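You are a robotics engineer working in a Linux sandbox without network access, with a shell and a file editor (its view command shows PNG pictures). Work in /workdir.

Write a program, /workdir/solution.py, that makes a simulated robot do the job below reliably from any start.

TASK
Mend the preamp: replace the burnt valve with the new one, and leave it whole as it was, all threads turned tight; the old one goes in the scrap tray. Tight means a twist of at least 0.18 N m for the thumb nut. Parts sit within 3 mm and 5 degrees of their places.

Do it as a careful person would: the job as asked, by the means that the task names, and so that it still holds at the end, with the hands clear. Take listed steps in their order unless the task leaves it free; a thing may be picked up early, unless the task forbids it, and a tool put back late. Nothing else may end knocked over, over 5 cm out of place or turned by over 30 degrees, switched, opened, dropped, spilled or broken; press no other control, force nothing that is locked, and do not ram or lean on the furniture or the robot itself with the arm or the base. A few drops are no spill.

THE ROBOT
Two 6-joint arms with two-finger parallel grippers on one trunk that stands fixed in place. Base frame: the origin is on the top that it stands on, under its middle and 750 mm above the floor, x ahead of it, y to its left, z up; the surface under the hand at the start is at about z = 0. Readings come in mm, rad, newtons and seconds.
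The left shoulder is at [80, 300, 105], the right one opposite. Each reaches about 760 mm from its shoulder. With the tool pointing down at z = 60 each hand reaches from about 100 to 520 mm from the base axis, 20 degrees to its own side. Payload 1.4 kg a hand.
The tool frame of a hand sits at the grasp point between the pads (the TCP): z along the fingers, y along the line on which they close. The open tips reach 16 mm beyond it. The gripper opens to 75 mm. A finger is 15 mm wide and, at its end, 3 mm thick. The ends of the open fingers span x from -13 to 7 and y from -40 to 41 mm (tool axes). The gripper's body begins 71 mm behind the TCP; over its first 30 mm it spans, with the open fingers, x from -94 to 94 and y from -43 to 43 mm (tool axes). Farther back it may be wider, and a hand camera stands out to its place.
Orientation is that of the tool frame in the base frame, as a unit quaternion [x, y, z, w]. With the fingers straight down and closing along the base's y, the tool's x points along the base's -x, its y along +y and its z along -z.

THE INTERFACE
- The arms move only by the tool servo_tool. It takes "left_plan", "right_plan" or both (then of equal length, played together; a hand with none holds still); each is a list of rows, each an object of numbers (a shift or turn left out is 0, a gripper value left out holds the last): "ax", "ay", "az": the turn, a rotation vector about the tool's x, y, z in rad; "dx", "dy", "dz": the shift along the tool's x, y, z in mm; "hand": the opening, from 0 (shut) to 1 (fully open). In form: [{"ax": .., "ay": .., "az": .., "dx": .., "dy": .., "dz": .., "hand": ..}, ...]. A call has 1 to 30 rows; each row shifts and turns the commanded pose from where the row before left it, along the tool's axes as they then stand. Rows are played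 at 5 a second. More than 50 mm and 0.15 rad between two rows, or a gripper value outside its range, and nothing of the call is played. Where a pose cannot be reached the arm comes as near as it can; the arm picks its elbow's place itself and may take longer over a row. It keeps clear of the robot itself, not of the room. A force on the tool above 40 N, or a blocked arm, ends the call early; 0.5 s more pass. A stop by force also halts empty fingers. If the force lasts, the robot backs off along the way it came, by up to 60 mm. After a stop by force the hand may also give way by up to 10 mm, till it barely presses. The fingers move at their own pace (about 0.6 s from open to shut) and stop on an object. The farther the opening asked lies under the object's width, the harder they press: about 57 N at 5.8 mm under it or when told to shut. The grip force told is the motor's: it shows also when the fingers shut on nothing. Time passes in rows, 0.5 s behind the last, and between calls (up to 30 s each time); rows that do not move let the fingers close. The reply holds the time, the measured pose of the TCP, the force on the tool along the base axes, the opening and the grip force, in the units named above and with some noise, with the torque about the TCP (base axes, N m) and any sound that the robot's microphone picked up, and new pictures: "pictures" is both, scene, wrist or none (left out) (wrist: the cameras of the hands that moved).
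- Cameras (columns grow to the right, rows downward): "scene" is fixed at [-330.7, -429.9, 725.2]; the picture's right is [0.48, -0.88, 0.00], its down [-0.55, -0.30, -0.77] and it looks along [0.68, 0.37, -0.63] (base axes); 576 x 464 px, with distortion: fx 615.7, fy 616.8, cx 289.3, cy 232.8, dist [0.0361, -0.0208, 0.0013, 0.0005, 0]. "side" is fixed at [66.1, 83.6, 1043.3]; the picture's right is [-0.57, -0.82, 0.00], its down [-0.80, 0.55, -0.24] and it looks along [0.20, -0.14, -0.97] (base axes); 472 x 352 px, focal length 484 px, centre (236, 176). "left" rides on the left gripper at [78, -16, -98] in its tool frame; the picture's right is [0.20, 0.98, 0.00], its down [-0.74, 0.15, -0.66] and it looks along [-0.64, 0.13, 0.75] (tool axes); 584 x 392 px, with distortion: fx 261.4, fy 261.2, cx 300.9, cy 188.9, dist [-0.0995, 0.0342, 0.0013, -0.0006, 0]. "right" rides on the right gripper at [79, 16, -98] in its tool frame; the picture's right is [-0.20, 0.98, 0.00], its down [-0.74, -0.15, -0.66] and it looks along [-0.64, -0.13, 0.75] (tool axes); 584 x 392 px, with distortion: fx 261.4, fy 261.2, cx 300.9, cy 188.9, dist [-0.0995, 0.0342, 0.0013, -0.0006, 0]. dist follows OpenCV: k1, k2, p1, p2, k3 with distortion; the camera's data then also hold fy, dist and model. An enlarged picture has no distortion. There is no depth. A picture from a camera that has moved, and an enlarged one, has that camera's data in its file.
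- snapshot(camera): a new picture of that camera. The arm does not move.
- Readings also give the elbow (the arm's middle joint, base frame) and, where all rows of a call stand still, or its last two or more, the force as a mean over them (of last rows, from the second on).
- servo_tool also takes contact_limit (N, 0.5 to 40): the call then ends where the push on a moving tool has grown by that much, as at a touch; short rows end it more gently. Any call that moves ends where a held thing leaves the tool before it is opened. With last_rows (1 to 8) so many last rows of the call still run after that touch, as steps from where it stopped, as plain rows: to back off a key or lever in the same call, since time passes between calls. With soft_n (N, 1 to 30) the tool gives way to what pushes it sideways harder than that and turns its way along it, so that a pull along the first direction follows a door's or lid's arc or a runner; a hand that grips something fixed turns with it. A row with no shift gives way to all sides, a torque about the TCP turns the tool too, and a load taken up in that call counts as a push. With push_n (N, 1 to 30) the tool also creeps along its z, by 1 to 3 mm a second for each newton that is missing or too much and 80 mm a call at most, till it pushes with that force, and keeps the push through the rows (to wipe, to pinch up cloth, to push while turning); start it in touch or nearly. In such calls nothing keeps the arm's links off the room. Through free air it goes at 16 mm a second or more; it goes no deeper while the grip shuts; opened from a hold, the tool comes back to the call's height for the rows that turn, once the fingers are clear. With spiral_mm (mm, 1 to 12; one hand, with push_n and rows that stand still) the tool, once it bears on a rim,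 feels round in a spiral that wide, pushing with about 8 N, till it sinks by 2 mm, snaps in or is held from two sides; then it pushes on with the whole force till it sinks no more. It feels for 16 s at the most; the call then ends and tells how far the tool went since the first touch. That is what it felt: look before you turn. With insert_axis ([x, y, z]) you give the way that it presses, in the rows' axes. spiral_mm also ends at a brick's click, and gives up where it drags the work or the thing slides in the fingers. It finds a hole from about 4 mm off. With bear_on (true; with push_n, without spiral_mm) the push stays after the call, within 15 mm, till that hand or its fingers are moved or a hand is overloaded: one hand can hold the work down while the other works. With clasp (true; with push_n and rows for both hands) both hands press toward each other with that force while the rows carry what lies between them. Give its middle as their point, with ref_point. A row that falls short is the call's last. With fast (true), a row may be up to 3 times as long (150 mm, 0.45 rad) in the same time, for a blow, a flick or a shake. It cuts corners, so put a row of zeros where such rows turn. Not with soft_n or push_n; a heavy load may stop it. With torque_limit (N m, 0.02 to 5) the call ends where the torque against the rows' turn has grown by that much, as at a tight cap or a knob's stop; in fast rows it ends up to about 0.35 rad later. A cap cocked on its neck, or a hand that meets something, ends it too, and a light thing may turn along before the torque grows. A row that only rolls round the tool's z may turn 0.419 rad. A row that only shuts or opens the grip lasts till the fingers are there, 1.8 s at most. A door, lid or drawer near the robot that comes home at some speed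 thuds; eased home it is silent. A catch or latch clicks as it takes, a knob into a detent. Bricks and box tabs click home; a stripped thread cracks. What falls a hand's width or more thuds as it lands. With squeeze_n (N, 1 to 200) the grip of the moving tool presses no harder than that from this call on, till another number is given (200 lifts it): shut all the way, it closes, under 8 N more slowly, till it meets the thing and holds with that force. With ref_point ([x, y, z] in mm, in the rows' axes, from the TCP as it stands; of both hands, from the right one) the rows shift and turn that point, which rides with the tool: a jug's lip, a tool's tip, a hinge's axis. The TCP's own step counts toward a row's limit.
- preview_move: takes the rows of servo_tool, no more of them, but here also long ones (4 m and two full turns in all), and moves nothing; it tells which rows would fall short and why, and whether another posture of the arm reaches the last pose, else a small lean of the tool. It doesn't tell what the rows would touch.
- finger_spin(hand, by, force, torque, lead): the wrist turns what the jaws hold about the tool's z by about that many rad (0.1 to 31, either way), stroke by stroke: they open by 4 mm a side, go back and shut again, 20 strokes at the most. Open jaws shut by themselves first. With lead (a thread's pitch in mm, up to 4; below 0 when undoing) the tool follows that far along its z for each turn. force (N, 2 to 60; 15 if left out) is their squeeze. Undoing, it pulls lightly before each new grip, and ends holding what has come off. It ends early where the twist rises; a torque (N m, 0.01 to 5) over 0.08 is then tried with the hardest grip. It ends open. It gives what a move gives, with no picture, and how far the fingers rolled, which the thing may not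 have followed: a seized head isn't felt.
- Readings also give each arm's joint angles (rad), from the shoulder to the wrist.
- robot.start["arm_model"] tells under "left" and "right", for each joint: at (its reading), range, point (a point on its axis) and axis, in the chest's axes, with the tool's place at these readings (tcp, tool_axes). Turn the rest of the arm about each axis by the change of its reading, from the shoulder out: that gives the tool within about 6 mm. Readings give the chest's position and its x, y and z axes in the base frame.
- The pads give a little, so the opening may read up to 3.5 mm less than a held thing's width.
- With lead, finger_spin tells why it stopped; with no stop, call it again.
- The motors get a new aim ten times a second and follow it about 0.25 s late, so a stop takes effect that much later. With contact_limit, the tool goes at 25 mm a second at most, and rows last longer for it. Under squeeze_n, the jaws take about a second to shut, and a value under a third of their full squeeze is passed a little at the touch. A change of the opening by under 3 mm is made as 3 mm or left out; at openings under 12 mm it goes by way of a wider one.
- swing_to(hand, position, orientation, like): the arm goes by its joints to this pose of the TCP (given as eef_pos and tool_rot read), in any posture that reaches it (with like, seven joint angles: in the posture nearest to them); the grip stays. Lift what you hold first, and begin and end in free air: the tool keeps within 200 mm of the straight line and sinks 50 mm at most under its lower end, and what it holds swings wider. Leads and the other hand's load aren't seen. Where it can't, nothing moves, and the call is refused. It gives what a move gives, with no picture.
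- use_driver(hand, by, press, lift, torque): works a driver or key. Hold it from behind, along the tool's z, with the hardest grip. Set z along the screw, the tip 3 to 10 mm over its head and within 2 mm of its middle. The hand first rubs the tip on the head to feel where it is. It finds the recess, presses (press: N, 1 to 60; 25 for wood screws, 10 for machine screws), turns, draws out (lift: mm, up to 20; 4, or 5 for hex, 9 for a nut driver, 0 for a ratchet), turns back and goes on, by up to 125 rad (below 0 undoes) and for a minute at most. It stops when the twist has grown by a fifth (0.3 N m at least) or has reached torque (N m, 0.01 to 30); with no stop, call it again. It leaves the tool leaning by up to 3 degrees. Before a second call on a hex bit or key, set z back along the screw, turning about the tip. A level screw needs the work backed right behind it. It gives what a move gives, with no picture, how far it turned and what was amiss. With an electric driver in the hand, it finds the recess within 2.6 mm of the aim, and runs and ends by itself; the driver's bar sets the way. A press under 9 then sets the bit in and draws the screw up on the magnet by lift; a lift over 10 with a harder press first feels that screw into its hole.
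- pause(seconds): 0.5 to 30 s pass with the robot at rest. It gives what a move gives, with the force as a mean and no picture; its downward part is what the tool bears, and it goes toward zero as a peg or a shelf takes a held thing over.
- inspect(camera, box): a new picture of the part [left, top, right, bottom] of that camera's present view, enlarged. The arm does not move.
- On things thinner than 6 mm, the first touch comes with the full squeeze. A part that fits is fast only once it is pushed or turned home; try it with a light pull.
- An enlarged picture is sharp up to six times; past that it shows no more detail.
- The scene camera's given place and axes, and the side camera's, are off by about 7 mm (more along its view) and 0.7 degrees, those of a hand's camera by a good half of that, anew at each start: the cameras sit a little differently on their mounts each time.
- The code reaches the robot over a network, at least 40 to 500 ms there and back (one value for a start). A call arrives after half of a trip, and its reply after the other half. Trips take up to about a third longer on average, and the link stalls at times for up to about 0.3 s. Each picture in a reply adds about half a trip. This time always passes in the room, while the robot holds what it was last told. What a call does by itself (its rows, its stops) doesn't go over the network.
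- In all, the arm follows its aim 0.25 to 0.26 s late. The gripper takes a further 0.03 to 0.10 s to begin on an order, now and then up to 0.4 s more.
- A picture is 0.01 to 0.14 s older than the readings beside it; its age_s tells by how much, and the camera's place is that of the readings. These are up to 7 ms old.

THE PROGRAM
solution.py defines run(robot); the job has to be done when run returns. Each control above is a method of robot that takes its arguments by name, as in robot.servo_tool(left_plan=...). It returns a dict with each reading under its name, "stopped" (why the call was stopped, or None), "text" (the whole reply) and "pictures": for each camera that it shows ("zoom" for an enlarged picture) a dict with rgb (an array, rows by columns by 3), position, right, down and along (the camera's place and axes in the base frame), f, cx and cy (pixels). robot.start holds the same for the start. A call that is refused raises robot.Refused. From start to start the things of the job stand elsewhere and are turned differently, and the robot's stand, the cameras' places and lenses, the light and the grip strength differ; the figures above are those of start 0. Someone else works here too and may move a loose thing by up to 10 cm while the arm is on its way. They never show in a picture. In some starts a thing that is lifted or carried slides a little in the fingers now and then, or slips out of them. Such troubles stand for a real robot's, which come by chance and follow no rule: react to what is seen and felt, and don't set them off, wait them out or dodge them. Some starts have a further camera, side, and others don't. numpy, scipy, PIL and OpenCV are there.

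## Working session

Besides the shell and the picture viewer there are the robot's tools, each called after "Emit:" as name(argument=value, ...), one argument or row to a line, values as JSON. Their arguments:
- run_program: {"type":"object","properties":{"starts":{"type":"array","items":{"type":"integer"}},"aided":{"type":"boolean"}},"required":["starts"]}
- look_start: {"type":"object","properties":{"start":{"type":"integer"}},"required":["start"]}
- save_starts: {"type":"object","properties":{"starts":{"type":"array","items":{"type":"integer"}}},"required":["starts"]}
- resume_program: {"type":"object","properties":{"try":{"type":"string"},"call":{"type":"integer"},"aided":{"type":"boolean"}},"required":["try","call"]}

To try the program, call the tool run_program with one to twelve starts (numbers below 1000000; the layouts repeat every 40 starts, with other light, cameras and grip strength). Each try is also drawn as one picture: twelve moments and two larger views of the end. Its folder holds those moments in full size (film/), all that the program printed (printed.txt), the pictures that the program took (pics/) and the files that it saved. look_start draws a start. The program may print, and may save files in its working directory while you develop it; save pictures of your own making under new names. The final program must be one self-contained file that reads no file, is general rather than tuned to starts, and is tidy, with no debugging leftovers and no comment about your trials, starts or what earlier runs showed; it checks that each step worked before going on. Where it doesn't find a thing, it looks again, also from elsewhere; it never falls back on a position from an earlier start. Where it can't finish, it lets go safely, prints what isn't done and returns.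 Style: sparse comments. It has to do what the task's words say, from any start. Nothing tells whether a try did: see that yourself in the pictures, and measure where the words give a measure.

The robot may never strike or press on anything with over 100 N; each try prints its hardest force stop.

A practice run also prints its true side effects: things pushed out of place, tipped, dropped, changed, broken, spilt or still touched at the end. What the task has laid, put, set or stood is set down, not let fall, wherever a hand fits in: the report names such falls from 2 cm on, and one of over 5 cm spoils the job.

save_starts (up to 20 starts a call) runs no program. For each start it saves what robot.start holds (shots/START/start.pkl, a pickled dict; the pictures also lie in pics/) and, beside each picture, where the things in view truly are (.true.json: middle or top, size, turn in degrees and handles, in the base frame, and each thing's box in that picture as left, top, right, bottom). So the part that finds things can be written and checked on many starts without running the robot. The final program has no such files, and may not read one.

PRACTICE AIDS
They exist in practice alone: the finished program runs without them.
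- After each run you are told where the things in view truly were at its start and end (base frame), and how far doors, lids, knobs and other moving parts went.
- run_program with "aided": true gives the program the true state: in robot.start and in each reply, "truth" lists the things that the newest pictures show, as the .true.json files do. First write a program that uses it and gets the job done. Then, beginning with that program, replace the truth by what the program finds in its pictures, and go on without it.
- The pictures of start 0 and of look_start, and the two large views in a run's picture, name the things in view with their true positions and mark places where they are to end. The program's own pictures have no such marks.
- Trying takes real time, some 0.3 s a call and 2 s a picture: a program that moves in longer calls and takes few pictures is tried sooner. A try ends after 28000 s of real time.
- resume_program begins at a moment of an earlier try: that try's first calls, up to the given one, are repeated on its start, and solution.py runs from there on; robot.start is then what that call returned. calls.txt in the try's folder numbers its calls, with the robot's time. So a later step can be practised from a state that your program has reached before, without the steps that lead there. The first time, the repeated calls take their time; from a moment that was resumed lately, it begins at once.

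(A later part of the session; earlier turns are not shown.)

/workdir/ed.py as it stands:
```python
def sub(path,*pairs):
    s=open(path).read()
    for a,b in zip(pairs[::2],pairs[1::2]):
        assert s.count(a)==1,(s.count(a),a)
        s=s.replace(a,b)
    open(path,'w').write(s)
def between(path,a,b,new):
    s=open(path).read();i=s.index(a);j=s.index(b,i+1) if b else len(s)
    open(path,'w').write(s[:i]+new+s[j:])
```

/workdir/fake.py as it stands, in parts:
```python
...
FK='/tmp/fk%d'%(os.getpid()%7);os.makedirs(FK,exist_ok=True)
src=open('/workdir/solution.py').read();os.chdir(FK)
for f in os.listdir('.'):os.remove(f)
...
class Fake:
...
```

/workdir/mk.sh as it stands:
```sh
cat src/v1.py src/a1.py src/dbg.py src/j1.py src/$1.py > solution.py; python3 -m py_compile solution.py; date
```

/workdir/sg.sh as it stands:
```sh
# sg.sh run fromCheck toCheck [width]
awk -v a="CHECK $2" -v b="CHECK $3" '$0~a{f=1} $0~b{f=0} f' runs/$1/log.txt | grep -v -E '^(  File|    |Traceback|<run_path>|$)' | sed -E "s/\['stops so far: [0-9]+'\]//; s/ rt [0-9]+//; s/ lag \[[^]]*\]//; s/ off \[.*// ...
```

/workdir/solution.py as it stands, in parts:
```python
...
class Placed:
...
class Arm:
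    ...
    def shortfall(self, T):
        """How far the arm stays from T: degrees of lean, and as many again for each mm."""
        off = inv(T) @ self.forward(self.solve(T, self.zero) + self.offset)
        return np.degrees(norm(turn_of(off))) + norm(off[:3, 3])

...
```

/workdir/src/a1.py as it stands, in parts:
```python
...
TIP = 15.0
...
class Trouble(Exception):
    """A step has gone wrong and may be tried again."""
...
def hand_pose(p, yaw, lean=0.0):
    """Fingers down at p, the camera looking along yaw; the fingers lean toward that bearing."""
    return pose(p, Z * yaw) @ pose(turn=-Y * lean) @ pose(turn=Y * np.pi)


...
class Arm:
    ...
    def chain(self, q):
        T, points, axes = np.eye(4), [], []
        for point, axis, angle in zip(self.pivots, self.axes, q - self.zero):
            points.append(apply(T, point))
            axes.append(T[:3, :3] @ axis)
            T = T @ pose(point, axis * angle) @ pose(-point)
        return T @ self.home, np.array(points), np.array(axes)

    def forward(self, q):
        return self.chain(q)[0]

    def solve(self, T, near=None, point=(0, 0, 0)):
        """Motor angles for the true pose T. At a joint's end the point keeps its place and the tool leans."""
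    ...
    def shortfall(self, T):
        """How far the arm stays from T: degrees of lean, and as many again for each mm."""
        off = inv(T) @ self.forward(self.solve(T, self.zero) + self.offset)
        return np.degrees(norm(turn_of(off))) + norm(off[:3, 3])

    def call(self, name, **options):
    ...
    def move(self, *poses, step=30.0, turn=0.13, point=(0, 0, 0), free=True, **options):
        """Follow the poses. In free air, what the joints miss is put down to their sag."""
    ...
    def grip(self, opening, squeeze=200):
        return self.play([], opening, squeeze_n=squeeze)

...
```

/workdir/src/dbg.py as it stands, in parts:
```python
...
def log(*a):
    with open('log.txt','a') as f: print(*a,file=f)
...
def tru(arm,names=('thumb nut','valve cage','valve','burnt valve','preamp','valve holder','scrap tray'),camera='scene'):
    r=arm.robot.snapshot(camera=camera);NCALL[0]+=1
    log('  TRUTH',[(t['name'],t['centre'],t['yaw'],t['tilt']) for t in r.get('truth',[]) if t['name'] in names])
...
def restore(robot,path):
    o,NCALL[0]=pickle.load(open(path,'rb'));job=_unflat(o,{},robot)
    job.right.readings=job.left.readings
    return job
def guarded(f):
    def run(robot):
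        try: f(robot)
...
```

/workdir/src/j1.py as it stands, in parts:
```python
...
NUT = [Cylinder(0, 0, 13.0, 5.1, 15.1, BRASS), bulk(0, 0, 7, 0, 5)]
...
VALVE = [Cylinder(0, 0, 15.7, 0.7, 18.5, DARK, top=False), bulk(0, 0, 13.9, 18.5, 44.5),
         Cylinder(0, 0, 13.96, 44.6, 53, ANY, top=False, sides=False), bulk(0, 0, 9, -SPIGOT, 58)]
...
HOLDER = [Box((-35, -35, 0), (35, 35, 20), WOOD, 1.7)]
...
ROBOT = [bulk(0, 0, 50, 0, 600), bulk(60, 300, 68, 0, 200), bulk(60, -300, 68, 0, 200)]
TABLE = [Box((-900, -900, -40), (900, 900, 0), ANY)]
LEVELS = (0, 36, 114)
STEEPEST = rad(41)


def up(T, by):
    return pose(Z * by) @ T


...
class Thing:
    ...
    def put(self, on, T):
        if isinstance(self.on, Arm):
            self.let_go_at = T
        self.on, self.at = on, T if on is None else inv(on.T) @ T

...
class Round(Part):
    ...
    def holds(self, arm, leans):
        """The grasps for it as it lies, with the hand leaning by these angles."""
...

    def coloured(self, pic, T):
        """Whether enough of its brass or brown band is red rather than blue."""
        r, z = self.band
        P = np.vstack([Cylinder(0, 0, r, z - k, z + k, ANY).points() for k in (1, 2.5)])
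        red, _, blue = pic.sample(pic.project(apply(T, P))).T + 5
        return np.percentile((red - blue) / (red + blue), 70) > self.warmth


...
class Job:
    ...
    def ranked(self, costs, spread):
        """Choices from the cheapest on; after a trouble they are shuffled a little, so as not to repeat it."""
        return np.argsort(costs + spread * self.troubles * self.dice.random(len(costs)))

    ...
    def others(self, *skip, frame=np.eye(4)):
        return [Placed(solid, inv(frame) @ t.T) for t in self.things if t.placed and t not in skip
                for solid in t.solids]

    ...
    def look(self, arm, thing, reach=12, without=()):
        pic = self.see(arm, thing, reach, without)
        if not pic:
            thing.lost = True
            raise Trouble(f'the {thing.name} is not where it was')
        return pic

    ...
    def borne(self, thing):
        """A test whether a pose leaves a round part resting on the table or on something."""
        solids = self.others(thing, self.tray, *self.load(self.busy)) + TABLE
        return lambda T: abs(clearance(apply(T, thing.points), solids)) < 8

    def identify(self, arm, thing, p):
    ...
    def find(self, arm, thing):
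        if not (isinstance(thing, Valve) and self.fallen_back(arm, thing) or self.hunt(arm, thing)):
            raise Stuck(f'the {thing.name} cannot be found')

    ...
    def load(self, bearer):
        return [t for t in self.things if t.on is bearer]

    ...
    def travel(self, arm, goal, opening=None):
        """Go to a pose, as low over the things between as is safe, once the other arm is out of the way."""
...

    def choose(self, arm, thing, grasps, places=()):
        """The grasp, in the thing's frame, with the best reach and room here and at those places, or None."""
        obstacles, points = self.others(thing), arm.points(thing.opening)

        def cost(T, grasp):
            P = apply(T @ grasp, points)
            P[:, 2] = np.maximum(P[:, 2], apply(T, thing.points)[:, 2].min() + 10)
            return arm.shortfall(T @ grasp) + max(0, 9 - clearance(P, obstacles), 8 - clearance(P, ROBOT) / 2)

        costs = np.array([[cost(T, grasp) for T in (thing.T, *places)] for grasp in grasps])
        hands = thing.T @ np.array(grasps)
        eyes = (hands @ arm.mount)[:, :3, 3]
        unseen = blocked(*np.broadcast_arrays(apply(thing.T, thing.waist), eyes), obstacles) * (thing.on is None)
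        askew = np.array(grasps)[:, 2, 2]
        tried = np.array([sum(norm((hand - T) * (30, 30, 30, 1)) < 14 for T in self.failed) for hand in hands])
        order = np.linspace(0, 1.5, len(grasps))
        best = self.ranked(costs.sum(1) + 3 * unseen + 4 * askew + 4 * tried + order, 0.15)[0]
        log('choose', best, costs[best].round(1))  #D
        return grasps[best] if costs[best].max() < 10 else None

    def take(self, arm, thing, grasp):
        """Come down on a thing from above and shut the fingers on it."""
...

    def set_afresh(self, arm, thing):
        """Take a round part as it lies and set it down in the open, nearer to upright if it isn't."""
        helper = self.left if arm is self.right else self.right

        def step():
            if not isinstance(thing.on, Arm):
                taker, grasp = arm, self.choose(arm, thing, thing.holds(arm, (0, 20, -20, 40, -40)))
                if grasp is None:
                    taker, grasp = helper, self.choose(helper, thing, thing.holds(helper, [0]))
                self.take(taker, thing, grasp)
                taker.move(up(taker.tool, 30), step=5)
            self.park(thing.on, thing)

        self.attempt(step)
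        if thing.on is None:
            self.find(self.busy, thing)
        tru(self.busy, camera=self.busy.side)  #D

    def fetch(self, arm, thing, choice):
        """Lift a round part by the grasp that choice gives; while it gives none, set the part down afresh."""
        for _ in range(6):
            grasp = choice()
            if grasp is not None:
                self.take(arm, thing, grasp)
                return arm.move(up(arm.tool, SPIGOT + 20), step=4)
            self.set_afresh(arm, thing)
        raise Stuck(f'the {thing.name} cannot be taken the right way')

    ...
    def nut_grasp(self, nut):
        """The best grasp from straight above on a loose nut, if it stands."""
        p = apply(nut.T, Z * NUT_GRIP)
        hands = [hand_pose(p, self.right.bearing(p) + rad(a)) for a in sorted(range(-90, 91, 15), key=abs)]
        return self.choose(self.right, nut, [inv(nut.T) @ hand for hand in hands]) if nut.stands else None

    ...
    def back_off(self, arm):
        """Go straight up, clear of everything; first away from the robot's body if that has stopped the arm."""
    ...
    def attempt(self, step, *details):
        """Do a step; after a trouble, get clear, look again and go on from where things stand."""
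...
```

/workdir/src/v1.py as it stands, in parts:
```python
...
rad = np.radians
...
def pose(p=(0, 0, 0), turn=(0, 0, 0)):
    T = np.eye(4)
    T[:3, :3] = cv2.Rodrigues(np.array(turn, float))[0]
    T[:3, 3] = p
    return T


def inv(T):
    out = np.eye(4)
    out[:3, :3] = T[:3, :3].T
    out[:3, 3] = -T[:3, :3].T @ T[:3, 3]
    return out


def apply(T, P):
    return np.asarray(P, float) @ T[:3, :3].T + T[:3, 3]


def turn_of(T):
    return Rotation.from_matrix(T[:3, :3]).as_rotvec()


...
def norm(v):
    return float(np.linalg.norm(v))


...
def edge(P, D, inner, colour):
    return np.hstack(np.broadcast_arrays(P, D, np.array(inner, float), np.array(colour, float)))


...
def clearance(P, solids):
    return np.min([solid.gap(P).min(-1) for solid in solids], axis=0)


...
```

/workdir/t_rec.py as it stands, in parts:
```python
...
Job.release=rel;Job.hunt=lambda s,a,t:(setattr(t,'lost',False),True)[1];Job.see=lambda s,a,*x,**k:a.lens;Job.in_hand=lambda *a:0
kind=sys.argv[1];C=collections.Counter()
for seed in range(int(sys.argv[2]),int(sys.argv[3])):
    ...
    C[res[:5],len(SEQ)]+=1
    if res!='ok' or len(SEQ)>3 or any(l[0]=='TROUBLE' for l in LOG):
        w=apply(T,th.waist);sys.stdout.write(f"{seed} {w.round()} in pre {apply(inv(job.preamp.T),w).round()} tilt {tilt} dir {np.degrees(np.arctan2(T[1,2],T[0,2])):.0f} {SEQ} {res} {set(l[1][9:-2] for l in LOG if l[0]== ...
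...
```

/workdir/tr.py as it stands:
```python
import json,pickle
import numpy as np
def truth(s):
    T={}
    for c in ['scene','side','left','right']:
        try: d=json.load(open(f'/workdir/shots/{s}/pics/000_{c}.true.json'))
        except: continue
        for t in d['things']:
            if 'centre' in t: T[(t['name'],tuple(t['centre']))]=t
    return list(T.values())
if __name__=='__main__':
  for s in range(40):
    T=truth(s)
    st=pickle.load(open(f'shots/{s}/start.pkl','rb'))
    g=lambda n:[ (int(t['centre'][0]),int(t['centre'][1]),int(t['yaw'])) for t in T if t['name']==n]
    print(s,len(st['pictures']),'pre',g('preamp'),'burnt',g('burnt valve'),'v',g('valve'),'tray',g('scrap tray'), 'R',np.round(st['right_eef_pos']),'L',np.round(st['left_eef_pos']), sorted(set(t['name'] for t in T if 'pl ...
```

```bash
cd /workdir && ls src; cat src/e7.py; echo ------; cat src/e12.py; echo -----; grep -l restore src/e*.py; cat src/e13.py 2>/dev/null; head -3 runs/032_start263/calls.txt | cut -c1-200; sed -n 263,268p runs/032_start263/calls.txt | cut -c1-150
```

```text
a0.py
a1.py
a1_016.py
a1_025.py
a1_027.py
a1_029.py
a1_030.py
dbg.py
devlib.py
drop.py
e1.py
e10.py
e11.py
e12.py
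e13.py
e14.py
e2.py
e3.py
e4.py
e5.py
e6.py
e7.py
e8.py
e9.py
j0.py
j1.py
j1_014.py
j1_016.py
j1_019.py
j1_025.py
j1_027.py
j1_029.py
j1_030.py
j1_mid.py
sol_026.py
sol_030.py
v0.py
v1.py
v1_016.py
v1_019.py
v1_029.py
v1_030.py
run=guarded(run)
------
LEFT=[None]
_play=Arm.play
def _dplay(self,aims,opening=None,**o):
    if LEFT[0] is None or not self.holds or not len(aims) or len(aims)==len(SHAKE): return _play(self,aims,opening,**o)
    qs=[self.aim]+list(aims);P=np.array([self.forward(q)[:3,3] for q in qs]);d=np.linalg.norm(np.diff(P,axis=0),axis=1);c=np.cumsum(d)
    if c[-1]<LEFT[0]:
        LEFT[0]-=c[-1];return _play(self,aims,opening,**o)
    k=int(np.searchsorted(c,LEFT[0]));f=1-(c[k]-LEFT[0])/max(d[k],1e-6);LEFT[0]=None
    _play(self,list(aims[:k])+[qs[k]+f*(qs[k+1]-qs[k])],opening,**o)
    p=self.tool[:3,3].round();self.grip(min(75,self.width+12));self.holds=0;self.call('pause',seconds=1.5)
    log('DROP',TAG[0],p);DROPS.append(p)
    raise Trouble('let go on purpose')
DROPS=[]
Arm.play=_dplay
PLAN={}
_ck=checkpoint
def checkpoint(job,name):
    _ck(job,name);LEFT[0]=PLAN.get(name)
_run=run
@guarded
def run(robot):
    rng=np.random.default_rng(int(robot.start['right_eef_pos'][0]*1000+robot.start['left_eef_pos'][2]*77)+1)
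    PLAN[str(rng.choice(['nut0','nut1']))]=rng.uniform(5,200)
    PLAN[str(rng.choice(['open','laid']))]=rng.uniform(20,250)
    PLAN[str(rng.choice(['caged','tight1']))]=rng.uniform(10,250)
    if rng.random()<0.4: PLAN[str(rng.choice(['cage','plugged']))]=rng.uniform(10,95)
    print({k:int(v) for k,v in PLAN.items() if v})
    _run(robot)
-----
@guarded
def run(robot):
    job=Job(robot)
    for arm in (job.right,job.left):
        s=arm.mirror[1]
        out=[]
        for q2,q3 in ((-10,120),(10,100),(25,85),(35,75),(45,66),(45,45),(32,55),(55,40)):
            line=[]
            for q0 in (78,81,83,85,87,89):
                q=rad([q0*s,q2,q3,0,90,0]);q[3]=rad(np.clip(180-q2-q3-20,-85,85))
                T=arm.forward(arm.aim);rows=[]
                mid=rad([30*s,0,60,80,90,0]);mid2=q.copy();mid2[0]=rad(70*s);mid2[1]-=rad(10)
                qs=list(np.linspace(arm.aim,mid,3)[1:])+list(np.linspace(mid,mid2,4)[1:])+list(np.linspace(mid2,q,4)[1:])
                for k in qs:
                    G=arm.forward(k);st=inv(T)@G;T=G
                    rows.append(dict(zip(('dx','dy','dz','ax','ay','az'),np.r_[st[:3,3],turn_of(st)].tolist())))
                t=robot.preview_move(**{arm.side+'_plan':rows})['text']
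                line.append('B' if 'body' in t else 'O' if 'other' in t else 'x' if 'short' in t else '.')
                log(arm.side,q0,q2,q3,t[:300])
            print(arm.side,q2,q3,T[:3,3].round(),''.join(line))
1 0.2 s snapshot
2 2.5 s servo_tool
3 2.7 s snapshot
263 567.5 s servo_tool
264 569.9 s servo_tool
265 570.1 s snapshot
266 572.2 s servo_tool
267 573.2 s servo_tool
268 574.4 s servo_tool
```

```bash
cd /workdir && cp src/j1.py src/j1_032.py && cat > edit17.py <<'EOF'
from ed import sub
J='src/j1.py'
sub(J,'''STEEPEST = rad(41)
''','''STEEPEST = rad(41)
COMPASS = np.array([(np.cos(a), np.sin(a), 0) for a in np.arange(16) * np.pi / 8])
''')
sub(J,'''    def coloured(self, pic, T):''','''    def touches(self):
        """The poses of a hand whose shut fingertips rest on it."""
        top = np.r_[apply(self.T, self.waist)[:2], self.heights.max()]
        return [inv(self.T) @ pose(top, rad(lean) * axis) @ hand_pose(TIP * Z, rad(yaw))
                for lean in (6, 20, 35) for axis in COMPASS[::2] for yaw in range(0, 360, 30)]

    def coloured(self, pic, T):''')
sub(J,'''    def choose(self, arm, thing, grasps, places=()):
        """The grasp, in the thing's frame, with the best reach and room here and at those places, or None."""
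        obstacles, points = self.others(thing), arm.points(thing.opening)
''','''    def choose(self, arm, thing, grasps, places=(), limit=10, shut=False):
        """The grasp, in the thing's frame, with the best reach and room here and at those places, or None."""
        obstacles, points = self.others(thing), arm.points(0 if shut else thing.opening)
''')
sub(J,"if costs[best].max() < 10 else None","if costs[best].max() < limit else None")
sub(J,'''    def set_afresh(self, arm, thing):
        """Take a round part as it lies and set it down in the open, nearer to upright if it isn't."""
        helper = self.left if arm is self.right else self.right

        def step():
            if not isinstance(thing.on, Arm):
                taker, grasp = arm, self.choose(arm, thing, thing.holds(arm, (0, 20, -20, 40, -40)))
                if grasp is None:
                    taker, grasp = helper, self.choose(helper, thing, thing.holds(helper, [0]))
                self.take(taker, thing, grasp)
''','''    def way_out(self, thing):
        """The level shift that brings a loose part most into the open without taking it over an edge."""
        obstacles, P = self.others(thing) + ROBOT, apply(thing.T, thing.points)
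        below = np.r_[P[:, :2].mean(0), P[:, 2].min() - 9]
        ways = np.vstack([22 * COMPASS, 45 * COMPASS])
        room = sum(clearance(P + 22 * Z + share * ways[:, None], obstacles) for share in (0.25, 0.5, 1))
        borne = clearance(below + ways[:, None], obstacles + TABLE) < -5
        return ways[self.ranked(-room - 100 * borne, 3)[0]]

    def drag(self, arm, thing, touch, way):
        """Rest the shut fingertips on a part and slide it."""
        arm.grip(0)
        self.travel(arm, up(thing.T @ touch, 25))
        self.look(arm, thing, 24)
        hand = up(thing.T @ touch, -6)
        arm.move(up(hand, 25), up(hand, 12), step=6)
        arm.move(hand, pose(way) @ hand, step=3, free=False)
        thing.put(None, pose(way) @ thing.T)
        self.back_off(arm)

    def means(self, thing, arms):
        """An arm and its grasp on a round part; for want of room, its touch on it and the way to slide it."""
        for limit in (5, 10):
            for arm in arms:
                grasp = self.choose(arm, thing, thing.holds(arm, (0, 20, -20, 40, -40)), limit=limit)
                if grasp is not None:
                    return arm, grasp, None
            for arm in arms if thing.on is None else ():
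                way = self.way_out(thing)
                touch = self.choose(arm, thing, thing.touches(), [pose(way) @ thing.T], limit, shut=True)
                if touch is not None:
                    return arm, touch, way
        (thing.on or thing).lost = True
        raise Trouble(f'the hands cannot get at the {thing.name}')

    def set_afresh(self, arm, thing):
        """Move a round part out into the open, and nearer to upright if it isn't."""
        def step():
            if not isinstance(thing.on, Arm):
                taker, grasp, way = self.means(thing, (arm, self.left if arm is self.right else self.right))
                if taker is not self.busy:
                    self.find(taker, thing)
                    taker, grasp, way = self.means(thing, [taker])
                if way is not None:
                    return self.drag(taker, thing, grasp, way)
                self.take(taker, thing, grasp)
''')
sub(J,"        for _ in range(6):\n            grasp = choice()","        for _ in range(9):\n            grasp = choice()")
sub('t_rec.py',"kind=sys.argv[1]","_drag=Job.drag\ndef drag(s,arm,*a): SEQ.append(arm.side[0]+'D');_drag(s,arm,*a)\nJob.drag=drag\nkind=sys.argv[1]")
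sub('t_rec.py',"len(SEQ)>3 or","len(SEQ)>4 or")
EOF
python3 edit17.py && sh mk.sh e7 && (NEAR=1 timeout 560 python3 t_rec.py nut 0 40 > /tmp/a0.txt 2>&1 & NEAR=1 timeout 560 python3 t_rec.py nut 40 80 > /tmp/a1.txt 2>&1; wait); cat /tmp/a0.txt /tmp/a1.txt | cut -c1-190
```

```text
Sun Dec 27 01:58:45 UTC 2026
11 [ 137. -199.   13.] in pre [ 82. -95.  13.] tilt 90 dir -76 ['rD', 'rD', 'rD', 'lD'] STUCK the hands cannot get at the thumb nut {'the hands cannot get at the thumb nut'}
[(('STUCK', 4), 1), (('ok', 0), 5), (('ok', 1), 4), (('ok', 2), 13), (('ok', 3), 14), (('ok', 4), 3)]
```

```bash
cd /workdir && cat > src/e15.py <<'EOF'
@guarded
def run(robot):
    job=restore(robot,'/workdir/runs/032_start263/ck_caged.pkl')
    for k in (1,):
        job.attempt(job.fetch,job.right,job.nuts[k],lambda:job.nut_grasp(job.nuts[k]))
    tru(job.right)
    print('done')
EOF
sh mk.sh e15; cat src/e9.py | head -12
```

```text
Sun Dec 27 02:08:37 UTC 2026
PLAN=[];RNG=[None]
_travel=Job.travel
def _dtravel(self,arm,goal,opening=None):
    load=self.load(arm)
    if not(load and arm.holds and TAG[0] in PLAN): return _travel(self,arm,goal,opening)
    PLAN.remove(TAG[0])
    def part(*poses,**o):
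        path=arm.route(poses,10);k=int(len(path)*RNG[0].uniform(0.1,1))+1
        arm.play(arm.led(path[:k][::-1][::3][::-1]))
    arm.move=part
    try: _travel(self,arm,goal,opening)
    finally: del arm.move
```

Emit:
resume_program(
  try="032_start263",
  call=265,
  aided=true,
)

```text
start 263: the program ran to its end; ended at 585 s after 4 calls; force stops 0; side effects: none; picture: runs/033_start263/film.png
truly, at the start (base frame, mm): preamp middle [237.0, -142.0, 64.0], turned -94.0 degrees; valve cage middle [240.0, -102.0, 75.0], turned -94.0 degrees; valve middle [241.0, -76.0, 73.0], turned -94.0 degrees; valve middle [280.0, 189.0, 42.0], turned -113.0 degrees; thumb nut middle [244.0, -41.0, 121.0], turned -94.0 degrees; thumb nut middle [236.0, -163.0, 121.0], turned -94.0 degrees; burnt valve middle [238.0, -128.0, 73.0], turned -94.0 degrees; scrap tray inside top [284.0, -363.0, 4.0], turned -82.0 degrees; green plug middle [452.0, 309.0, 7.0], turned -90.0 degrees; red lead middle [334.0, 329.0, 4.0]; green plug middle [452.0, 349.0, 7.0], turned -90.0 degrees; blue lead middle [334.0, 389.0, 4.0]; scrap tray middle [284.0, -363.0, 15.0], turned -82.0 degrees; red plug middle [242.0, 309.0, 7.0], turned -90.0 degrees; valve holder middle [280.0, 189.0, 10.0], turned -113.0 degrees; red plug middle [242.0, 349.0, 7.0], turned -90.0 degrees
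truly, at the end (base frame, mm): preamp middle [237.0, -142.0, 64.0], turned -94.0 degrees; valve cage middle [241.0, -101.0, 75.0], turned -94.0 degrees; valve middle [241.0, -76.0, 73.0], turned -94.0 degrees; valve middle [238.0, -128.0, 73.0], turned -93.0 degrees; thumb nut middle [207.0, 5.0, 8.0], turned 111.0 degrees; thumb nut middle [103.0, -107.0, 8.0], turned -154.0 degrees; burnt valve middle [290.0, -362.0, 19.0], turned 83.0 degrees; scrap tray inside top [284.0, -363.0, 4.0], turned -82.0 degrees; scrap tray middle [284.0, -363.0, 15.0], turned -82.0 degrees; valve holder middle [280.0, 189.0, 10.0], turned -113.0 degrees; white plug middle [242.0, -461.0, 7.0], turned -90.0 degrees; red plug middle [242.0, 309.0, 7.0], turned -90.0 degrees; white lead middle [335.0, -481.0, 4.0]; white plug middle [242.0, -501.0, 7.0], turned -90.0 degrees; red plug middle [242.0, 349.0, 7.0], turned -90.0 degrees; purple plug middle [242.0, -521.0, 7.0], turned -90.0 degrees
EXC ValueError('min() iterable argument is empty')
```

```bash
cd /workdir && tail -25 runs/033_start263/log.txt | cut -c1-200; cat /tmp/a1.txt | cut -c1-190
```

```text
    return step(*details)
  File "solution.py", line 1353, in fetch
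    self.set_afresh(arm, thing)
    ~~~~~~~~~~~~~~~^^^^^^^^^^^^
  File "solution.py", line 1341, in set_afresh
    self.attempt(step)
    ~~~~~~~~~~~~^^^^^^
  File "solution.py", line 1854, in attempt
    return step(*details)
  File "solution.py", line 1333, in step
    self.find(taker, thing)
    ~~~~~~~~~^^^^^^^^^^^^^^
  File "solution.py", line 1137, in find
    if not (isinstance(thing, Valve) and self.fallen_back(arm, thing) or self.hunt(arm, thing)):
                                                                         ~~~~~~~~~^^^^^^^^^^^^
  File "solution.py", line 1118, in hunt
    if seek(arm, thing, near):
       ~~~~^^^^^^^^^^^^^^^^^^
  File "solution.py", line 1070, in seek_round
    return self.accept_round(arm, thing, found, T)
           ~~~~~~~~~~~~~~~~~^^^^^^^^^^^^^^^^^^^^^^
  File "solution.py", line 973, in accept_round
    apart = min(norm(apply(seen - twin.T, thing.waist)) for twin in self.twins(thing))
ValueError: min() iterable argument is empty
```

```bash
cd /workdir && cat > edit18.py <<'EOF'
from ed import sub
J='src/j1.py'
sub(J,'''        """A test whether a pose leaves a round part resting on the table or on something."""
        solids = self.others(thing, self.tray, *self.load(self.busy)) + TABLE
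        return lambda T: abs(clearance(apply(T, thing.points), solids)) < 8
''','''        """A test whether a pose leaves a round part resting on something. The holder's wood can pass for a nut."""
        solids, wood = self.others(thing, self.tray, *self.load(self.busy)) + TABLE, [Placed(HOLDER[0], self.holder.T)]

        def test(T):
            P = apply(T, thing.points)
            return abs(clearance(P, solids)) < 8 and (isinstance(thing, Valve) or clearance(P, wood) > 5)

        return test
''')
sub(J,'''            return arm.shortfall(T @ grasp) + max(0, 9 - clearance(P, obstacles), 8 - clearance(P, ROBOT) / 2)
''','''            cramped = max(0, 9 - clearance(P, obstacles), 8 - clearance(P, ROBOT) / 2)
            total = cramped + arm.shortfall(T @ grasp) if cramped < limit else cramped
            return total + 100 * (total >= limit)
''')
sub('src/dbg.py',"    job.right.readings=job.left.readings\n","    job.right.readings=job.left.readings\n    for t in job.nuts: t.solids=NUT\n    for t in job.valves+[job.new]: t.solids=VALVE\n")
EOF
python3 edit18.py && sh mk.sh e7 && cp solution.py /tmp/sol_e7.py && sed -i "s#open('/workdir/solution.py')#open(os.environ.get('SOL','/workdir/solution.py'))#" fake.py && (SOL=/tmp/sol_e7.py NEAR=1 nohup python3 -u t_rec.py nut 40 80 > /tmp/a1.txt 2>&1 &) ; sh mk.sh e15
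```

```text
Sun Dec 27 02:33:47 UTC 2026
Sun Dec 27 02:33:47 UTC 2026
```

Emit:
resume_program(
  try="032_start263",
  call=265,
  aided=true,
)

```text
start 263: the program ran to its end; ended at 760 s after 85 calls; force stops 0; side effects: cage nut is still touched; picture: runs/034_start263/film.png
truly, at the start (base frame, mm): preamp middle [237.0, -142.0, 64.0], turned -94.0 degrees; valve cage middle [240.0, -102.0, 75.0], turned -94.0 degrees; valve middle [241.0, -76.0, 73.0], turned -94.0 degrees; valve middle [280.0, 189.0, 42.0], turned -113.0 degrees; thumb nut middle [244.0, -41.0, 121.0], turned -94.0 degrees; thumb nut middle [236.0, -163.0, 121.0], turned -94.0 degrees; burnt valve middle [238.0, -128.0, 73.0], turned -94.0 degrees; scrap tray inside top [284.0, -363.0, 4.0], turned -82.0 degrees; green plug middle [452.0, 309.0, 7.0], turned -90.0 degrees; red lead middle [334.0, 329.0, 4.0]; green plug middle [452.0, 349.0, 7.0], turned -90.0 degrees; blue lead middle [334.0, 389.0, 4.0]; scrap tray middle [284.0, -363.0, 15.0], turned -82.0 degrees; red plug middle [242.0, 309.0, 7.0], turned -90.0 degrees; valve holder middle [280.0, 189.0, 10.0], turned -113.0 degrees; red plug middle [242.0, 349.0, 7.0], turned -90.0 degrees
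truly, at the end (base frame, mm): preamp middle [237.0, -142.0, 64.0], turned -94.0 degrees; valve cage middle [241.0, -102.0, 75.0], turned -94.0 degrees; valve middle [241.0, -76.0, 73.0], turned -94.0 degrees; valve middle [238.0, -128.0, 73.0], turned -93.0 degrees; thumb nut middle [166.0, 48.0, 37.0], turned -168.0 degrees; burnt valve middle [290.0, -362.0, 19.0], turned 83.0 degrees; red plug middle [242.0, 349.0, 7.0], turned -90.0 degrees; blue plug middle [242.0, 369.0, 7.0], turned -90.0 degrees; red plug middle [242.0, 309.0, 7.0], turned -90.0 degrees; blue plug middle [242.0, 409.0, 7.0], turned -90.0 degrees; red lead middle [334.0, 329.0, 4.0]; yellow plug middle [242.0, 429.0, 7.0], turned -90.0 degrees; blue lead middle [334.0, 389.0, 4.0]; valve holder middle [280.0, 189.0, 10.0], turned -113.0 degrees; yellow plug middle [242.0, 469.0, 7.0], turned -90.0 degrees; yellow lead middle [334.0, 449.0, 4.0]
done
```

```bash
cd /workdir && grep -E "^(spot|see |identify|  TRUTH|TROUBLE|SLIP|choose|in hand thumb)" runs/034_start263/log.txt | sed -E "s/\('(scrap tray|valve holder|valve|new valve|burnt valve|preamp|valve cage)'[^)]*\),? ?//g; s/ off \[.*//; s/  +/ /g" | cut -c1-150; cat /tmp/a1.txt | cut -c1-200
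```

```text
choose 44 [106.9]
choose 13 [4.6]
see preamp left 0 0.89 414 [ 247.66 -141.32 -0. ] -93.27 tool in it [-315.13 -48.94 164.68]
identify thumb nut 1 0.88 90 [214.03 9.58 9.24] tilt 180 next 0.79/60
choose 13 [0.]
see thumb nut left 2 0.86 49 [214.68 5.39 17.79] 179.99 tool in it [ 1.03 9.08 -37.52]
see thumb nut left 3 0.77 44 [216.11 6.22 17. ] 179.99 tool in it [ 0.1 4.55 -2.55]
in hand thumb nut 4 10 1.00 36 [-0.56 3.93 -1.93] axis [36.6 0.2]
spot thumb nut [195. 90.] 2.7545275277403167 gap 18.885087099944247
in hand thumb nut 5 10 0.97 35 [-0.51 4.46 -2.1 ] axis [36.73 0.15]
see thumb nut left 6 0.69 40 [204.96 98.08 17.75] -89.00 tool in it [ 7.15 42.3 -5.04]
see preamp left 7 0.96 270 [ 247.23 -141.17 0. ] -93.37 tool in it [-236.19 -80.78 165.69]
identify thumb nut 8 0.97 84 [193.63 97.85 17.38] tilt 90 next 0.61/57
 TRUTH [('thumb nut', [189.0, 97.0, 13.0], 92.0, 90), ('thumb nut', [103.0, -107.0, 8.0], -154.0, 0), ]
choose 8 [0.]
see preamp right 9 0.92 336 [ 225.16 -142.89 -0. ] -93.46 tool in it [-39.04 -48. 165.74]
identify thumb nut 10 0.92 82 [172.48 93.13 16.11] tilt 90 next 0.60/57
choose 6 [0.]
see thumb nut right 11 0.95 62 [182.01 97.27 16.47] -178.68 tool in it [-51. 4.54 11.85]
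see thumb nut right 12 0.95 62 [179.46 96.98 16.99] -178.52 tool in it [-7.06 -0.9 10.5 ]
in hand thumb nut 13 10 0.95 35 [-4.33 0.51 13.38] axis [53.72 -0.02]
spot thumb nut [240. 105.] 156.02569854527542 gap 32.204956509544054
TROUBLE Trouble('the right arm is stopped on its way')
TROUBLE Trouble('a thing slipped out of the fingers')
SLIP thumb nut [214.32 110.99 74.47]
 TRUTH [('thumb nut', [240.0, 117.0, 8.0], 125.0, 0), ]
see preamp hidden 14
identify thumb nut 15 0.97 74 [227.32 114.1 19.15] tilt 0 next 0.61/62
choose 5 [0.]
see thumb nut right 16 0.98 63 [224.79 116.83 4.93] -0.01 tool in it [ 1.29 -4.83 61.92]
see thumb nut right 17 0.92 60 [222.34 117.88 4.41] -0.01 tool in it [ 0.5 -2.88 14.68]
in hand thumb nut 18 10 0.97 38 [ 0.01 -0.46 18.32] axis [0.05 0.05]
spot thumb nut [150. 45.] 75.36357781541227 gap 29.633197272867204
in hand thumb nut 19 10 0.92 36 [-0.11 -0.39 18.44] axis [0.11 0.13]
see thumb nut right 20 0.91 59 [150.8 45.13 4.55] 67.46 tool in it [ 1.09 -0.46 41.51]
see preamp right 21 1.00 114 [ 225.53 -142.75 -0. ] -93.42 tool in it [-156.78 -89.36 162.13]
identify thumb nut 22 0.96 72 [152.74 43.79 15.12] tilt 0 next 0.61/62
 TRUTH [('thumb nut', [166.0, 48.0, 8.0], -168.0, 0), ]
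choose 0 [0.]
see thumb nut right 23 0.83 53 [152.52 43.81 1.26] -0.00 tool in it [ 0.57 -0.62 56.72]
see thumb nut right 24 0.88 56 [151.76 43.74 1.54] -0.00 tool in it [ 1.02 1.02 20. ]
in hand thumb nut 25 10 0.95 39 [ 0.59 0.42 18.82] axis [ 0.11 -0.32]
 TRUTH [('thumb nut', [166.0, 48.0, 37.0], -168.0, 1), ]
41 [ 275. -202.   41.] in pre [49. 22. 41.] tilt 180 dir -61 ['rD', 'rD', 'rD', 'rD', 'rD', 'rD', 'rD'] STUCK there is no room for the right hand {'there is no room for the right hand'}
50 [ 129. -105.   13.] in pre [-116.  -94.   13.] tilt 90 dir 120 ['rD', 'rD', 'rD', 'rD'] STUCK the hands cannot get at the thumb nut {'the hands cannot get at the thumb nut'}
```

```bash
cd /workdir && grep -A14 "spot thumb nut \[240" runs/034_start263/log.txt | sed -E "s/ rt [0-9]+//; s/  +/ /g" | cut -c1-300; grep -h "out of reach" runs/02[4-9]*/log.txt runs/03*/log.txt | sed -E "s/.*(left|right)=[0-9]+ .* t [0-9.]+ rt [0-9]+ (\[[^]]*\]).*the arm (would meet [^;]*);.*/\1 \2 \3/" | cut -c1-100 | sort | uniq -c | sort -rn | head -30
```

```text
spot thumb nut [240. 105.] 156.02569854527542 gap 32.204956509544054
travel right [238.22 106.37 47.18] height 48 gap 17
 306 right=24 t 672.9 [213.5 103.6 50.7] F [ 0.4 -1.6 -0.5] T [0. 0.01 0. ] w 25.3 54.7 lag [ 2.2 -4. 15. -6.1 8.3 -48.1] ['right hand out of reach, approached as far as the arm can: row 17 (row 17: the arm would meet the other arm; short by 3.0 mm and 0.122 rad)']
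TROUBLE Trouble('the right arm is stopped on its way')
 307 right=1 t 673.8 [213.5 103.6 50.7] F [ 0.8 -2.1 -1. ] T [ 0.01 0.03 -0.03] w 25.3 54.1 lag [0. 0. 0. 0. 0. 0.] 
 308 right=14 t 675.6 [212.5 102.4 86. ] F [-0.2 1.9 0.3] T [ 0. 0.04 -0.02] w 0.0 42.1 lag [ 0.7 -10.9 -0.3 -0.4 0.9 -4.8] stopped in row 6 (right hand): the held thing left the tool; the commanded pose is now the measured one ['stopped in row 6 (right hand): the held thing left the tool; the comma
 309 secon=1 t 677.3 [212.4 102.4 85.5] F [ 0.7 -0.4 0.4] T [0. 0.01 0.01] w 0.0 42.2 lag [ 0. 0. -0.1 0.1 0. -0.1] 
TROUBLE Trouble('a thing slipped out of the fingers')
SLIP thumb nut [214.32 110.99 74.47]
 310 right=1 t 678.2 [212.4 101.6 81.9] F [ 0.1 -2.4 -0.9] T [ 0.01 -0.01 0.01] w 0.0 41.6 lag [ 0.1 -0.9 0.3 -0.3 0.2 -0.5] 
 311 right=1 squee=200 t 679.6 [212.5 101.7 82. ] F [ 0.1 0.5 -0.4] T [ 0.03 -0.02 -0.01] w 44.3 0.1 lag [ 0.1 -0.9 0.3 -0.3 0.2 -0.4] 
 312 right=11 t 682.5 [212.5 103. 159.9] F [0.8 1.5 0.6] T [ 0. 0.03 -0.02] w 44.3 0.0 lag [ 0.3 -0.9 -0.5 0.4 0.4 -0.5] 
 TRUTH [('preamp', [237.0, -142.0, 64.0], -94.0, 0), ('valve cage', [241.0, -102.0, 75.0], -94.0, 0), ('valve', [241.0, -76.0, 73.0], -94.0, 0), ('valve', [238.0, -128.0, 73.0], -93.0, 0), ('thumb nut', [240.0, 117.0, 8.0], 125.0, 0), ('burnt valve', [290.0, -362.0, 19.0], 83.0, 93), ('valve holder'
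vantage [180. 60. 165.] 111.55072842606067 0.6567895159557188
travel right [180. 60. 165.] height 162 gap 60
      1   662 right=4 t 1316.8 rt 2088 [188.3 118.7  37.4] F [0.5 1.2 1.3] T [ 0.16  0.26 -0.02] w 26.0 50.1
      1   645 right=7 t 1280.4 rt 2055 [193.6 122.   40.6] F [-0.2 -3.6  0.2] T [ 0.03 -0.01 -0.01] w 44.4 0
      1   637 right=7 t 1268.9 rt 2046 [192.9 124.1  41.9] F [0.2 1.  0.5] T [-0.03 -0.04  0.01] w 44.4 0.0 
      1   629 right=7 t 1257.4 rt 2037 [195.3 122.3  42.7] F [-0.3  0.5  0.2] T [-0.02 -0.03  0.01] w 44.4 0
      1   621 right=7 t 1245.9 rt 2029 [192.3 124.7  45.1] F [-0.2 -0.4  0.9] T [-0.06  0.    0.02] w 44.4 0
      1   613 right=7 t 1234.4 rt 2021 [195.7 122.2  44.7] F [-0.7  0.1  0.9] T [-0.03  0.    0.  ] w 44.4 0
      1   605 right=6 t 1222.9 rt 2012 [192.5 121.3  44.7] F [-0.5 -0.4  1.2] T [-0.04  0.04 -0.03] w 44.4 0
      1   550 right=17 t 1062.9 rt 1350 [146.9 126.6  22.6] F [-0.1  0.7  1.4] T [0.03 0.02 0.03] w 75.2 0.1
      1   547 right=17 t 1060.2 rt 1348 [146.9 126.6  22.6] F [ 0.2 -0.3  1.5] T [0.   0.01 0.  ] w 75.2 0.1
      1   544 right=17 t 1057.5 rt 1347 [146.9 126.6  22.6] F [-0.6 -0.3  0.2] T [-0.06 -0.01 -0.03] w 75.2 
      1   541 right=17 t 1054.8 rt 1345 [146.9 126.6  22.6] F [-0.4  0.2  0.9] T [ 0.03 -0.01  0.04] w 75.2 
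      1   538 right=17 t 1052.1 rt 1344 [146.9 127.1  23.1] F [-0.3  1.   0. ] T [ 0.01  0.   -0.01] w 75.2 
      1   535 right=17 t 1049.4 rt 1342 [146.9 127.   23.9] F [0.3 0.3 0.5] T [-0.06 -0.03 -0.02] w 75.2 0.1
      1   532 right=17 t 1046.7 rt 1341 [147.7 127.   24. ] F [0.2 0.2 1.7] T [-0.05 -0.07 -0.01] w 62.4 0.1
      1   529 right=12 t 1043.8 rt 1339 [146.3 125.8  24.4] F [-0.2  1.6  0.5] T [-0.04 -0.02  0.  ] w 44.4 
      1   372 right=23 t 803.2 rt 1028 [ 105.8 -176.2   73.2] F [ 0.5 -1.1 -0.6] T [ 0.02  0.06 -0.01] w 44.
      1   367 right=24 t 791.2 rt 1017 [ 103.2 -174.7   77.2] F [-0.4  0.   0.5] T [ 0.01 -0.02 -0.03] w 44.
      1   362 right=24 t 779.4 rt 1006 [ 105.8 -176.2   76.2] F [-1.1 -0.5 -0.3] T [ 0.    0.01 -0.01] w 44.
      1   357 right=24 t 767.8 rt 996 [ 106.  -176.6   77.1] F [-0.7  0.2  0.4] T [-0.03 -0.02  0.  ] w 44.5
      1   352 right=26 t 756.0 rt 983 [ 102.4 -176.3   68.5] F [-0.5  0.1  0.2] T [-0.01  0.01 -0.01] w 44.5
      1   348 right=17 t 713.8 rt 981 [ 124.8 -210.9   73.9] F [1.7 0.4 0.4] T [-0.02  0.    0.03] w 44.2 0.
      1   343 right=19 t 703.4 rt 969 [ 127.  -213.2   73.7] F [-0.2  0.   0.5] T [0.01 0.01 0.03] w 44.2 0.
      1   316 right=7 t 685.6 rt 892 [210.  110.8  37.5] F [-0.3 -0.3  0.6] T [ 0.01  0.   -0.01] w 44.1 0.1
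      1   306 right=24 t 672.9 rt 128 [213.5 103.6  50.7] F [ 0.4 -1.6 -0.5] T [0.   0.01 0.  ] w 25.3 54.7 
      1   297 right=3 t 640.9 rt 830 [245.   94.   42.2] F [0.  0.  0.5] T [-0.01  0.03 -0.02] w 25.3 54.2 l
```

```bash
cd /workdir && cat > t_g.py <<'EOF'
from fake import *
import json
job=Job(Fake(23));a=job.right
print(apply(inv(a.home),a.pivots).round(0),(a.axes@a.home[:3,:3]).round(2),a.pivots.round(),job.left.pivots.round())
for run_,n in (('034_start263',306),('031_start263',297),('031_start263',316),('032_start263',307)):
    c=[json.loads(l) for l in open(f'/workdir/runs/{run_}/calls.jsonl')];c=[x for x in c if x['n']==n][0]
    T,P,_=a.chain(np.array(c['q']));print(n,T[:3,3].round(),'wrist',P[3:].round().tolist(),np.degrees(c['q']).round())
    print('   ',[float(clearance(apply(T,[[0,0,-z]]),ROBOT).round()) for z in (100,140,180,220)], clearance(apply(T,a.points(44)),ROBOT).round())
EOF
SOL=/tmp/sol_e7.py python3 t_g.py; cat /tmp/a1.txt | cut -c1-200
```

```text
[[ 336.   -6.   64.]
 [ 317.   -5.   23.]
 [ 207.   -3. -217.]
 [ -44.    1. -240.]
 [ -83.    0. -166.]
 [ -44.    0. -131.]] [[ 0.03  0.01 -1.  ]
 [ 0.01  1.    0.01]
 [ 0.01  1.    0.01]
 [ 0.01  1.    0.01]
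 [ 1.   -0.01 -0.  ]
 [ 0.   -0.    1.  ]] [[  60. -300.   64.]
 [  80. -300.  105.]
 [ 197. -299.  342.]
 [ 449. -297.  358.]
 [ 486. -296.  283.]
 [ 446. -296.  248.]] [[ 60. 300.  64.]
 [ 80. 300. 105.]
 [193. 299. 344.]
 [445. 297. 351.]
 [483. 297. 277.]
 [443. 297. 242.]]
306 [212. 115.  49.] wrist [[129.0, 193.0, 255.0], [133.0, 223.0, 177.0], [144.0, 179.0, 151.0]] [ 82.  59.  42.  86. 120. -18.]
    [130.0, 115.0, 101.0, 97.0] 36.0
297 [243. 103.  40.] wrist [[122.0, 179.0, 216.0], [125.0, 200.0, 135.0], [140.0, 153.0, 116.0]] [ 83.  54.  59.  79. 126. -64.]
    [146.0, 125.0, 104.0, 86.0] 59.0
316 [210. 123.  41.] wrist [[141.0, 141.0, 271.0], [148.0, 175.0, 195.0], [162.0, 131.0, 170.0]] [ 80.  42.  68.  73. 129. 102.]
    [116.0, 100.0, 86.0, 76.0] 30.0
307 [193.  19.  49.] wrist [[161.0, 118.0, 267.0], [166.0, 139.0, 186.0], [162.0, 93.0, 161.0]] [ 76.  38.  76.  78. 101. -31.]
    [135.0, 132.0, 130.0, 129.0] 74.0
41 [ 275. -202.   41.] in pre [49. 22. 41.] tilt 180 dir -61 ['rD', 'rD', 'rD', 'rD', 'rD', 'rD', 'rD'] STUCK there is no room for the right hand {'there is no room for the right hand'}
50 [ 129. -105.   13.] in pre [-116.  -94.   13.] tilt 90 dir 120 ['rD', 'rD', 'rD', 'rD'] STUCK the hands cannot get at the thumb nut {'the hands cannot get at the thumb nut'}
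```

```bash
cd /workdir && cat > edit19.py <<'EOF'
from ed import sub
sub('src/a1.py','''        """How far the arm stays from T: degrees of lean, and as many again for each mm."""
        off = inv(T) @ self.forward(self.solve(T, self.zero) + self.offset)
        return np.degrees(norm(turn_of(off))) + norm(off[:3, 3])
''','''        """How far the arm stays from T, in degrees plus mm; a wrist too near the other shoulder adds to that."""
        tool, joints, _ = self.chain(self.solve(T, self.zero) + self.offset)
        room = min(norm((joint - self.pivots[1] * (1, -1, 1))[:2]) for joint in joints[3:])
        return np.degrees(norm(turn_of(inv(T) @ tool))) + norm((T - tool)[:3, 3]) + max(0, 135 - room)
''')
EOF
python3 edit19.py; pgrep -af t_rec; cat /tmp/a1.txt | cut -c1-200
cat > src/e16.py <<'EOF'
@guarded
def run(robot):
    """drag trials in the open and by the wall"""
    job=restore(robot,'/workdir/runs/032_start263/ck_caged.pkl')
    arm,nut=job.right,job.nuts[1]
    def drag(nut,way=None):
        t=time.time()
        way=job.way_out(nut) if way is None else np.array(way)
        touch=job.choose(arm,nut,nut.touches(),[pose(way)@nut.T],10,shut=True)
        log('DRAG',way,time.time()-t,np.degrees(np.arccos(-(nut.T@touch)[2,2])))
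        job.drag(arm,nut,touch,way);job.find(arm,nut);tru(arm,camera='right')
    job.find(arm,nut)
    drag(nut)
    drag(nut,(0,30,0))
    for _ in range(2):
        job.set_afresh(arm,nut)
        drag(nut,(25,-25,0))
    drag(job.nuts[0],(0,45,0))
    print('done')
EOF
sh mk.sh e16
```

```text
41 [ 275. -202.   41.] in pre [49. 22. 41.] tilt 180 dir -61 ['rD', 'rD', 'rD', 'rD', 'rD', 'rD', 'rD'] STUCK there is no room for the right hand {'there is no room for the right hand'}
50 [ 129. -105.   13.] in pre [-116.  -94.   13.] tilt 90 dir 120 ['rD', 'rD', 'rD', 'rD'] STUCK the hands cannot get at the thumb nut {'the hands cannot get at the thumb nut'}
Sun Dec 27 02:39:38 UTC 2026
```

Emit:
resume_program(
  try="032_start263",
  call=265,
  aided=true,
)

```text
start 263: the program ran to its end; ended at 977 s after 158 calls; force stops 0; side effects: none; picture: runs/035_start263/film.png
truly, at the start (base frame, mm): preamp middle [237.0, -142.0, 64.0], turned -94.0 degrees; valve cage middle [240.0, -102.0, 75.0], turned -94.0 degrees; valve middle [241.0, -76.0, 73.0], turned -94.0 degrees; valve middle [280.0, 189.0, 42.0], turned -113.0 degrees; thumb nut middle [244.0, -41.0, 121.0], turned -94.0 degrees; thumb nut middle [236.0, -163.0, 121.0], turned -94.0 degrees; burnt valve middle [238.0, -128.0, 73.0], turned -94.0 degrees; scrap tray inside top [284.0, -363.0, 4.0], turned -82.0 degrees; green plug middle [452.0, 309.0, 7.0], turned -90.0 degrees; red lead middle [334.0, 329.0, 4.0]; green plug middle [452.0, 349.0, 7.0], turned -90.0 degrees; blue lead middle [334.0, 389.0, 4.0]; scrap tray middle [284.0, -363.0, 15.0], turned -82.0 degrees; red plug middle [242.0, 309.0, 7.0], turned -90.0 degrees; valve holder middle [280.0, 189.0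, 10.0], turned -113.0 degrees; red plug middle [242.0, 349.0, 7.0], turned -90.0 degrees
truly, at the end (base frame, mm): preamp middle [237.0, -142.0, 64.0], turned -94.0 degrees; valve cage middle [241.0, -103.0, 75.0], turned -94.0 degrees; valve middle [241.0, -76.0, 73.0], turned -94.0 degrees; valve middle [238.0, -128.0, 73.0], turned -93.0 degrees; thumb nut middle [233.0, 111.0, 8.0], turned 27.0 degrees; thumb nut middle [103.0, -106.0, 8.0], turned -154.0 degrees; burnt valve middle [290.0, -362.0, 19.0], turned 83.0 degrees; scrap tray inside top [284.0, -363.0, 4.0], turned -82.0 degrees; red plug middle [242.0, 349.0, 7.0], turned -90.0 degrees; blue plug middle [242.0, 369.0, 7.0], turned -90.0 degrees; red plug middle [242.0, 309.0, 7.0], turned -90.0 degrees; blue plug middle [242.0, 409.0, 7.0], turned -90.0 degrees; red lead middle [334.0, 329.0, 4.0]; yellow plug middle [242.0, 429.0, 7.0], turned -90.0 degrees; blue lead middle [334.0, 389.0, 4.0]; yellow plug middle [242.0, 469.0, 7.0], turned -90.0 degrees
EXC Trouble('the right arm is stopped on its way')
```

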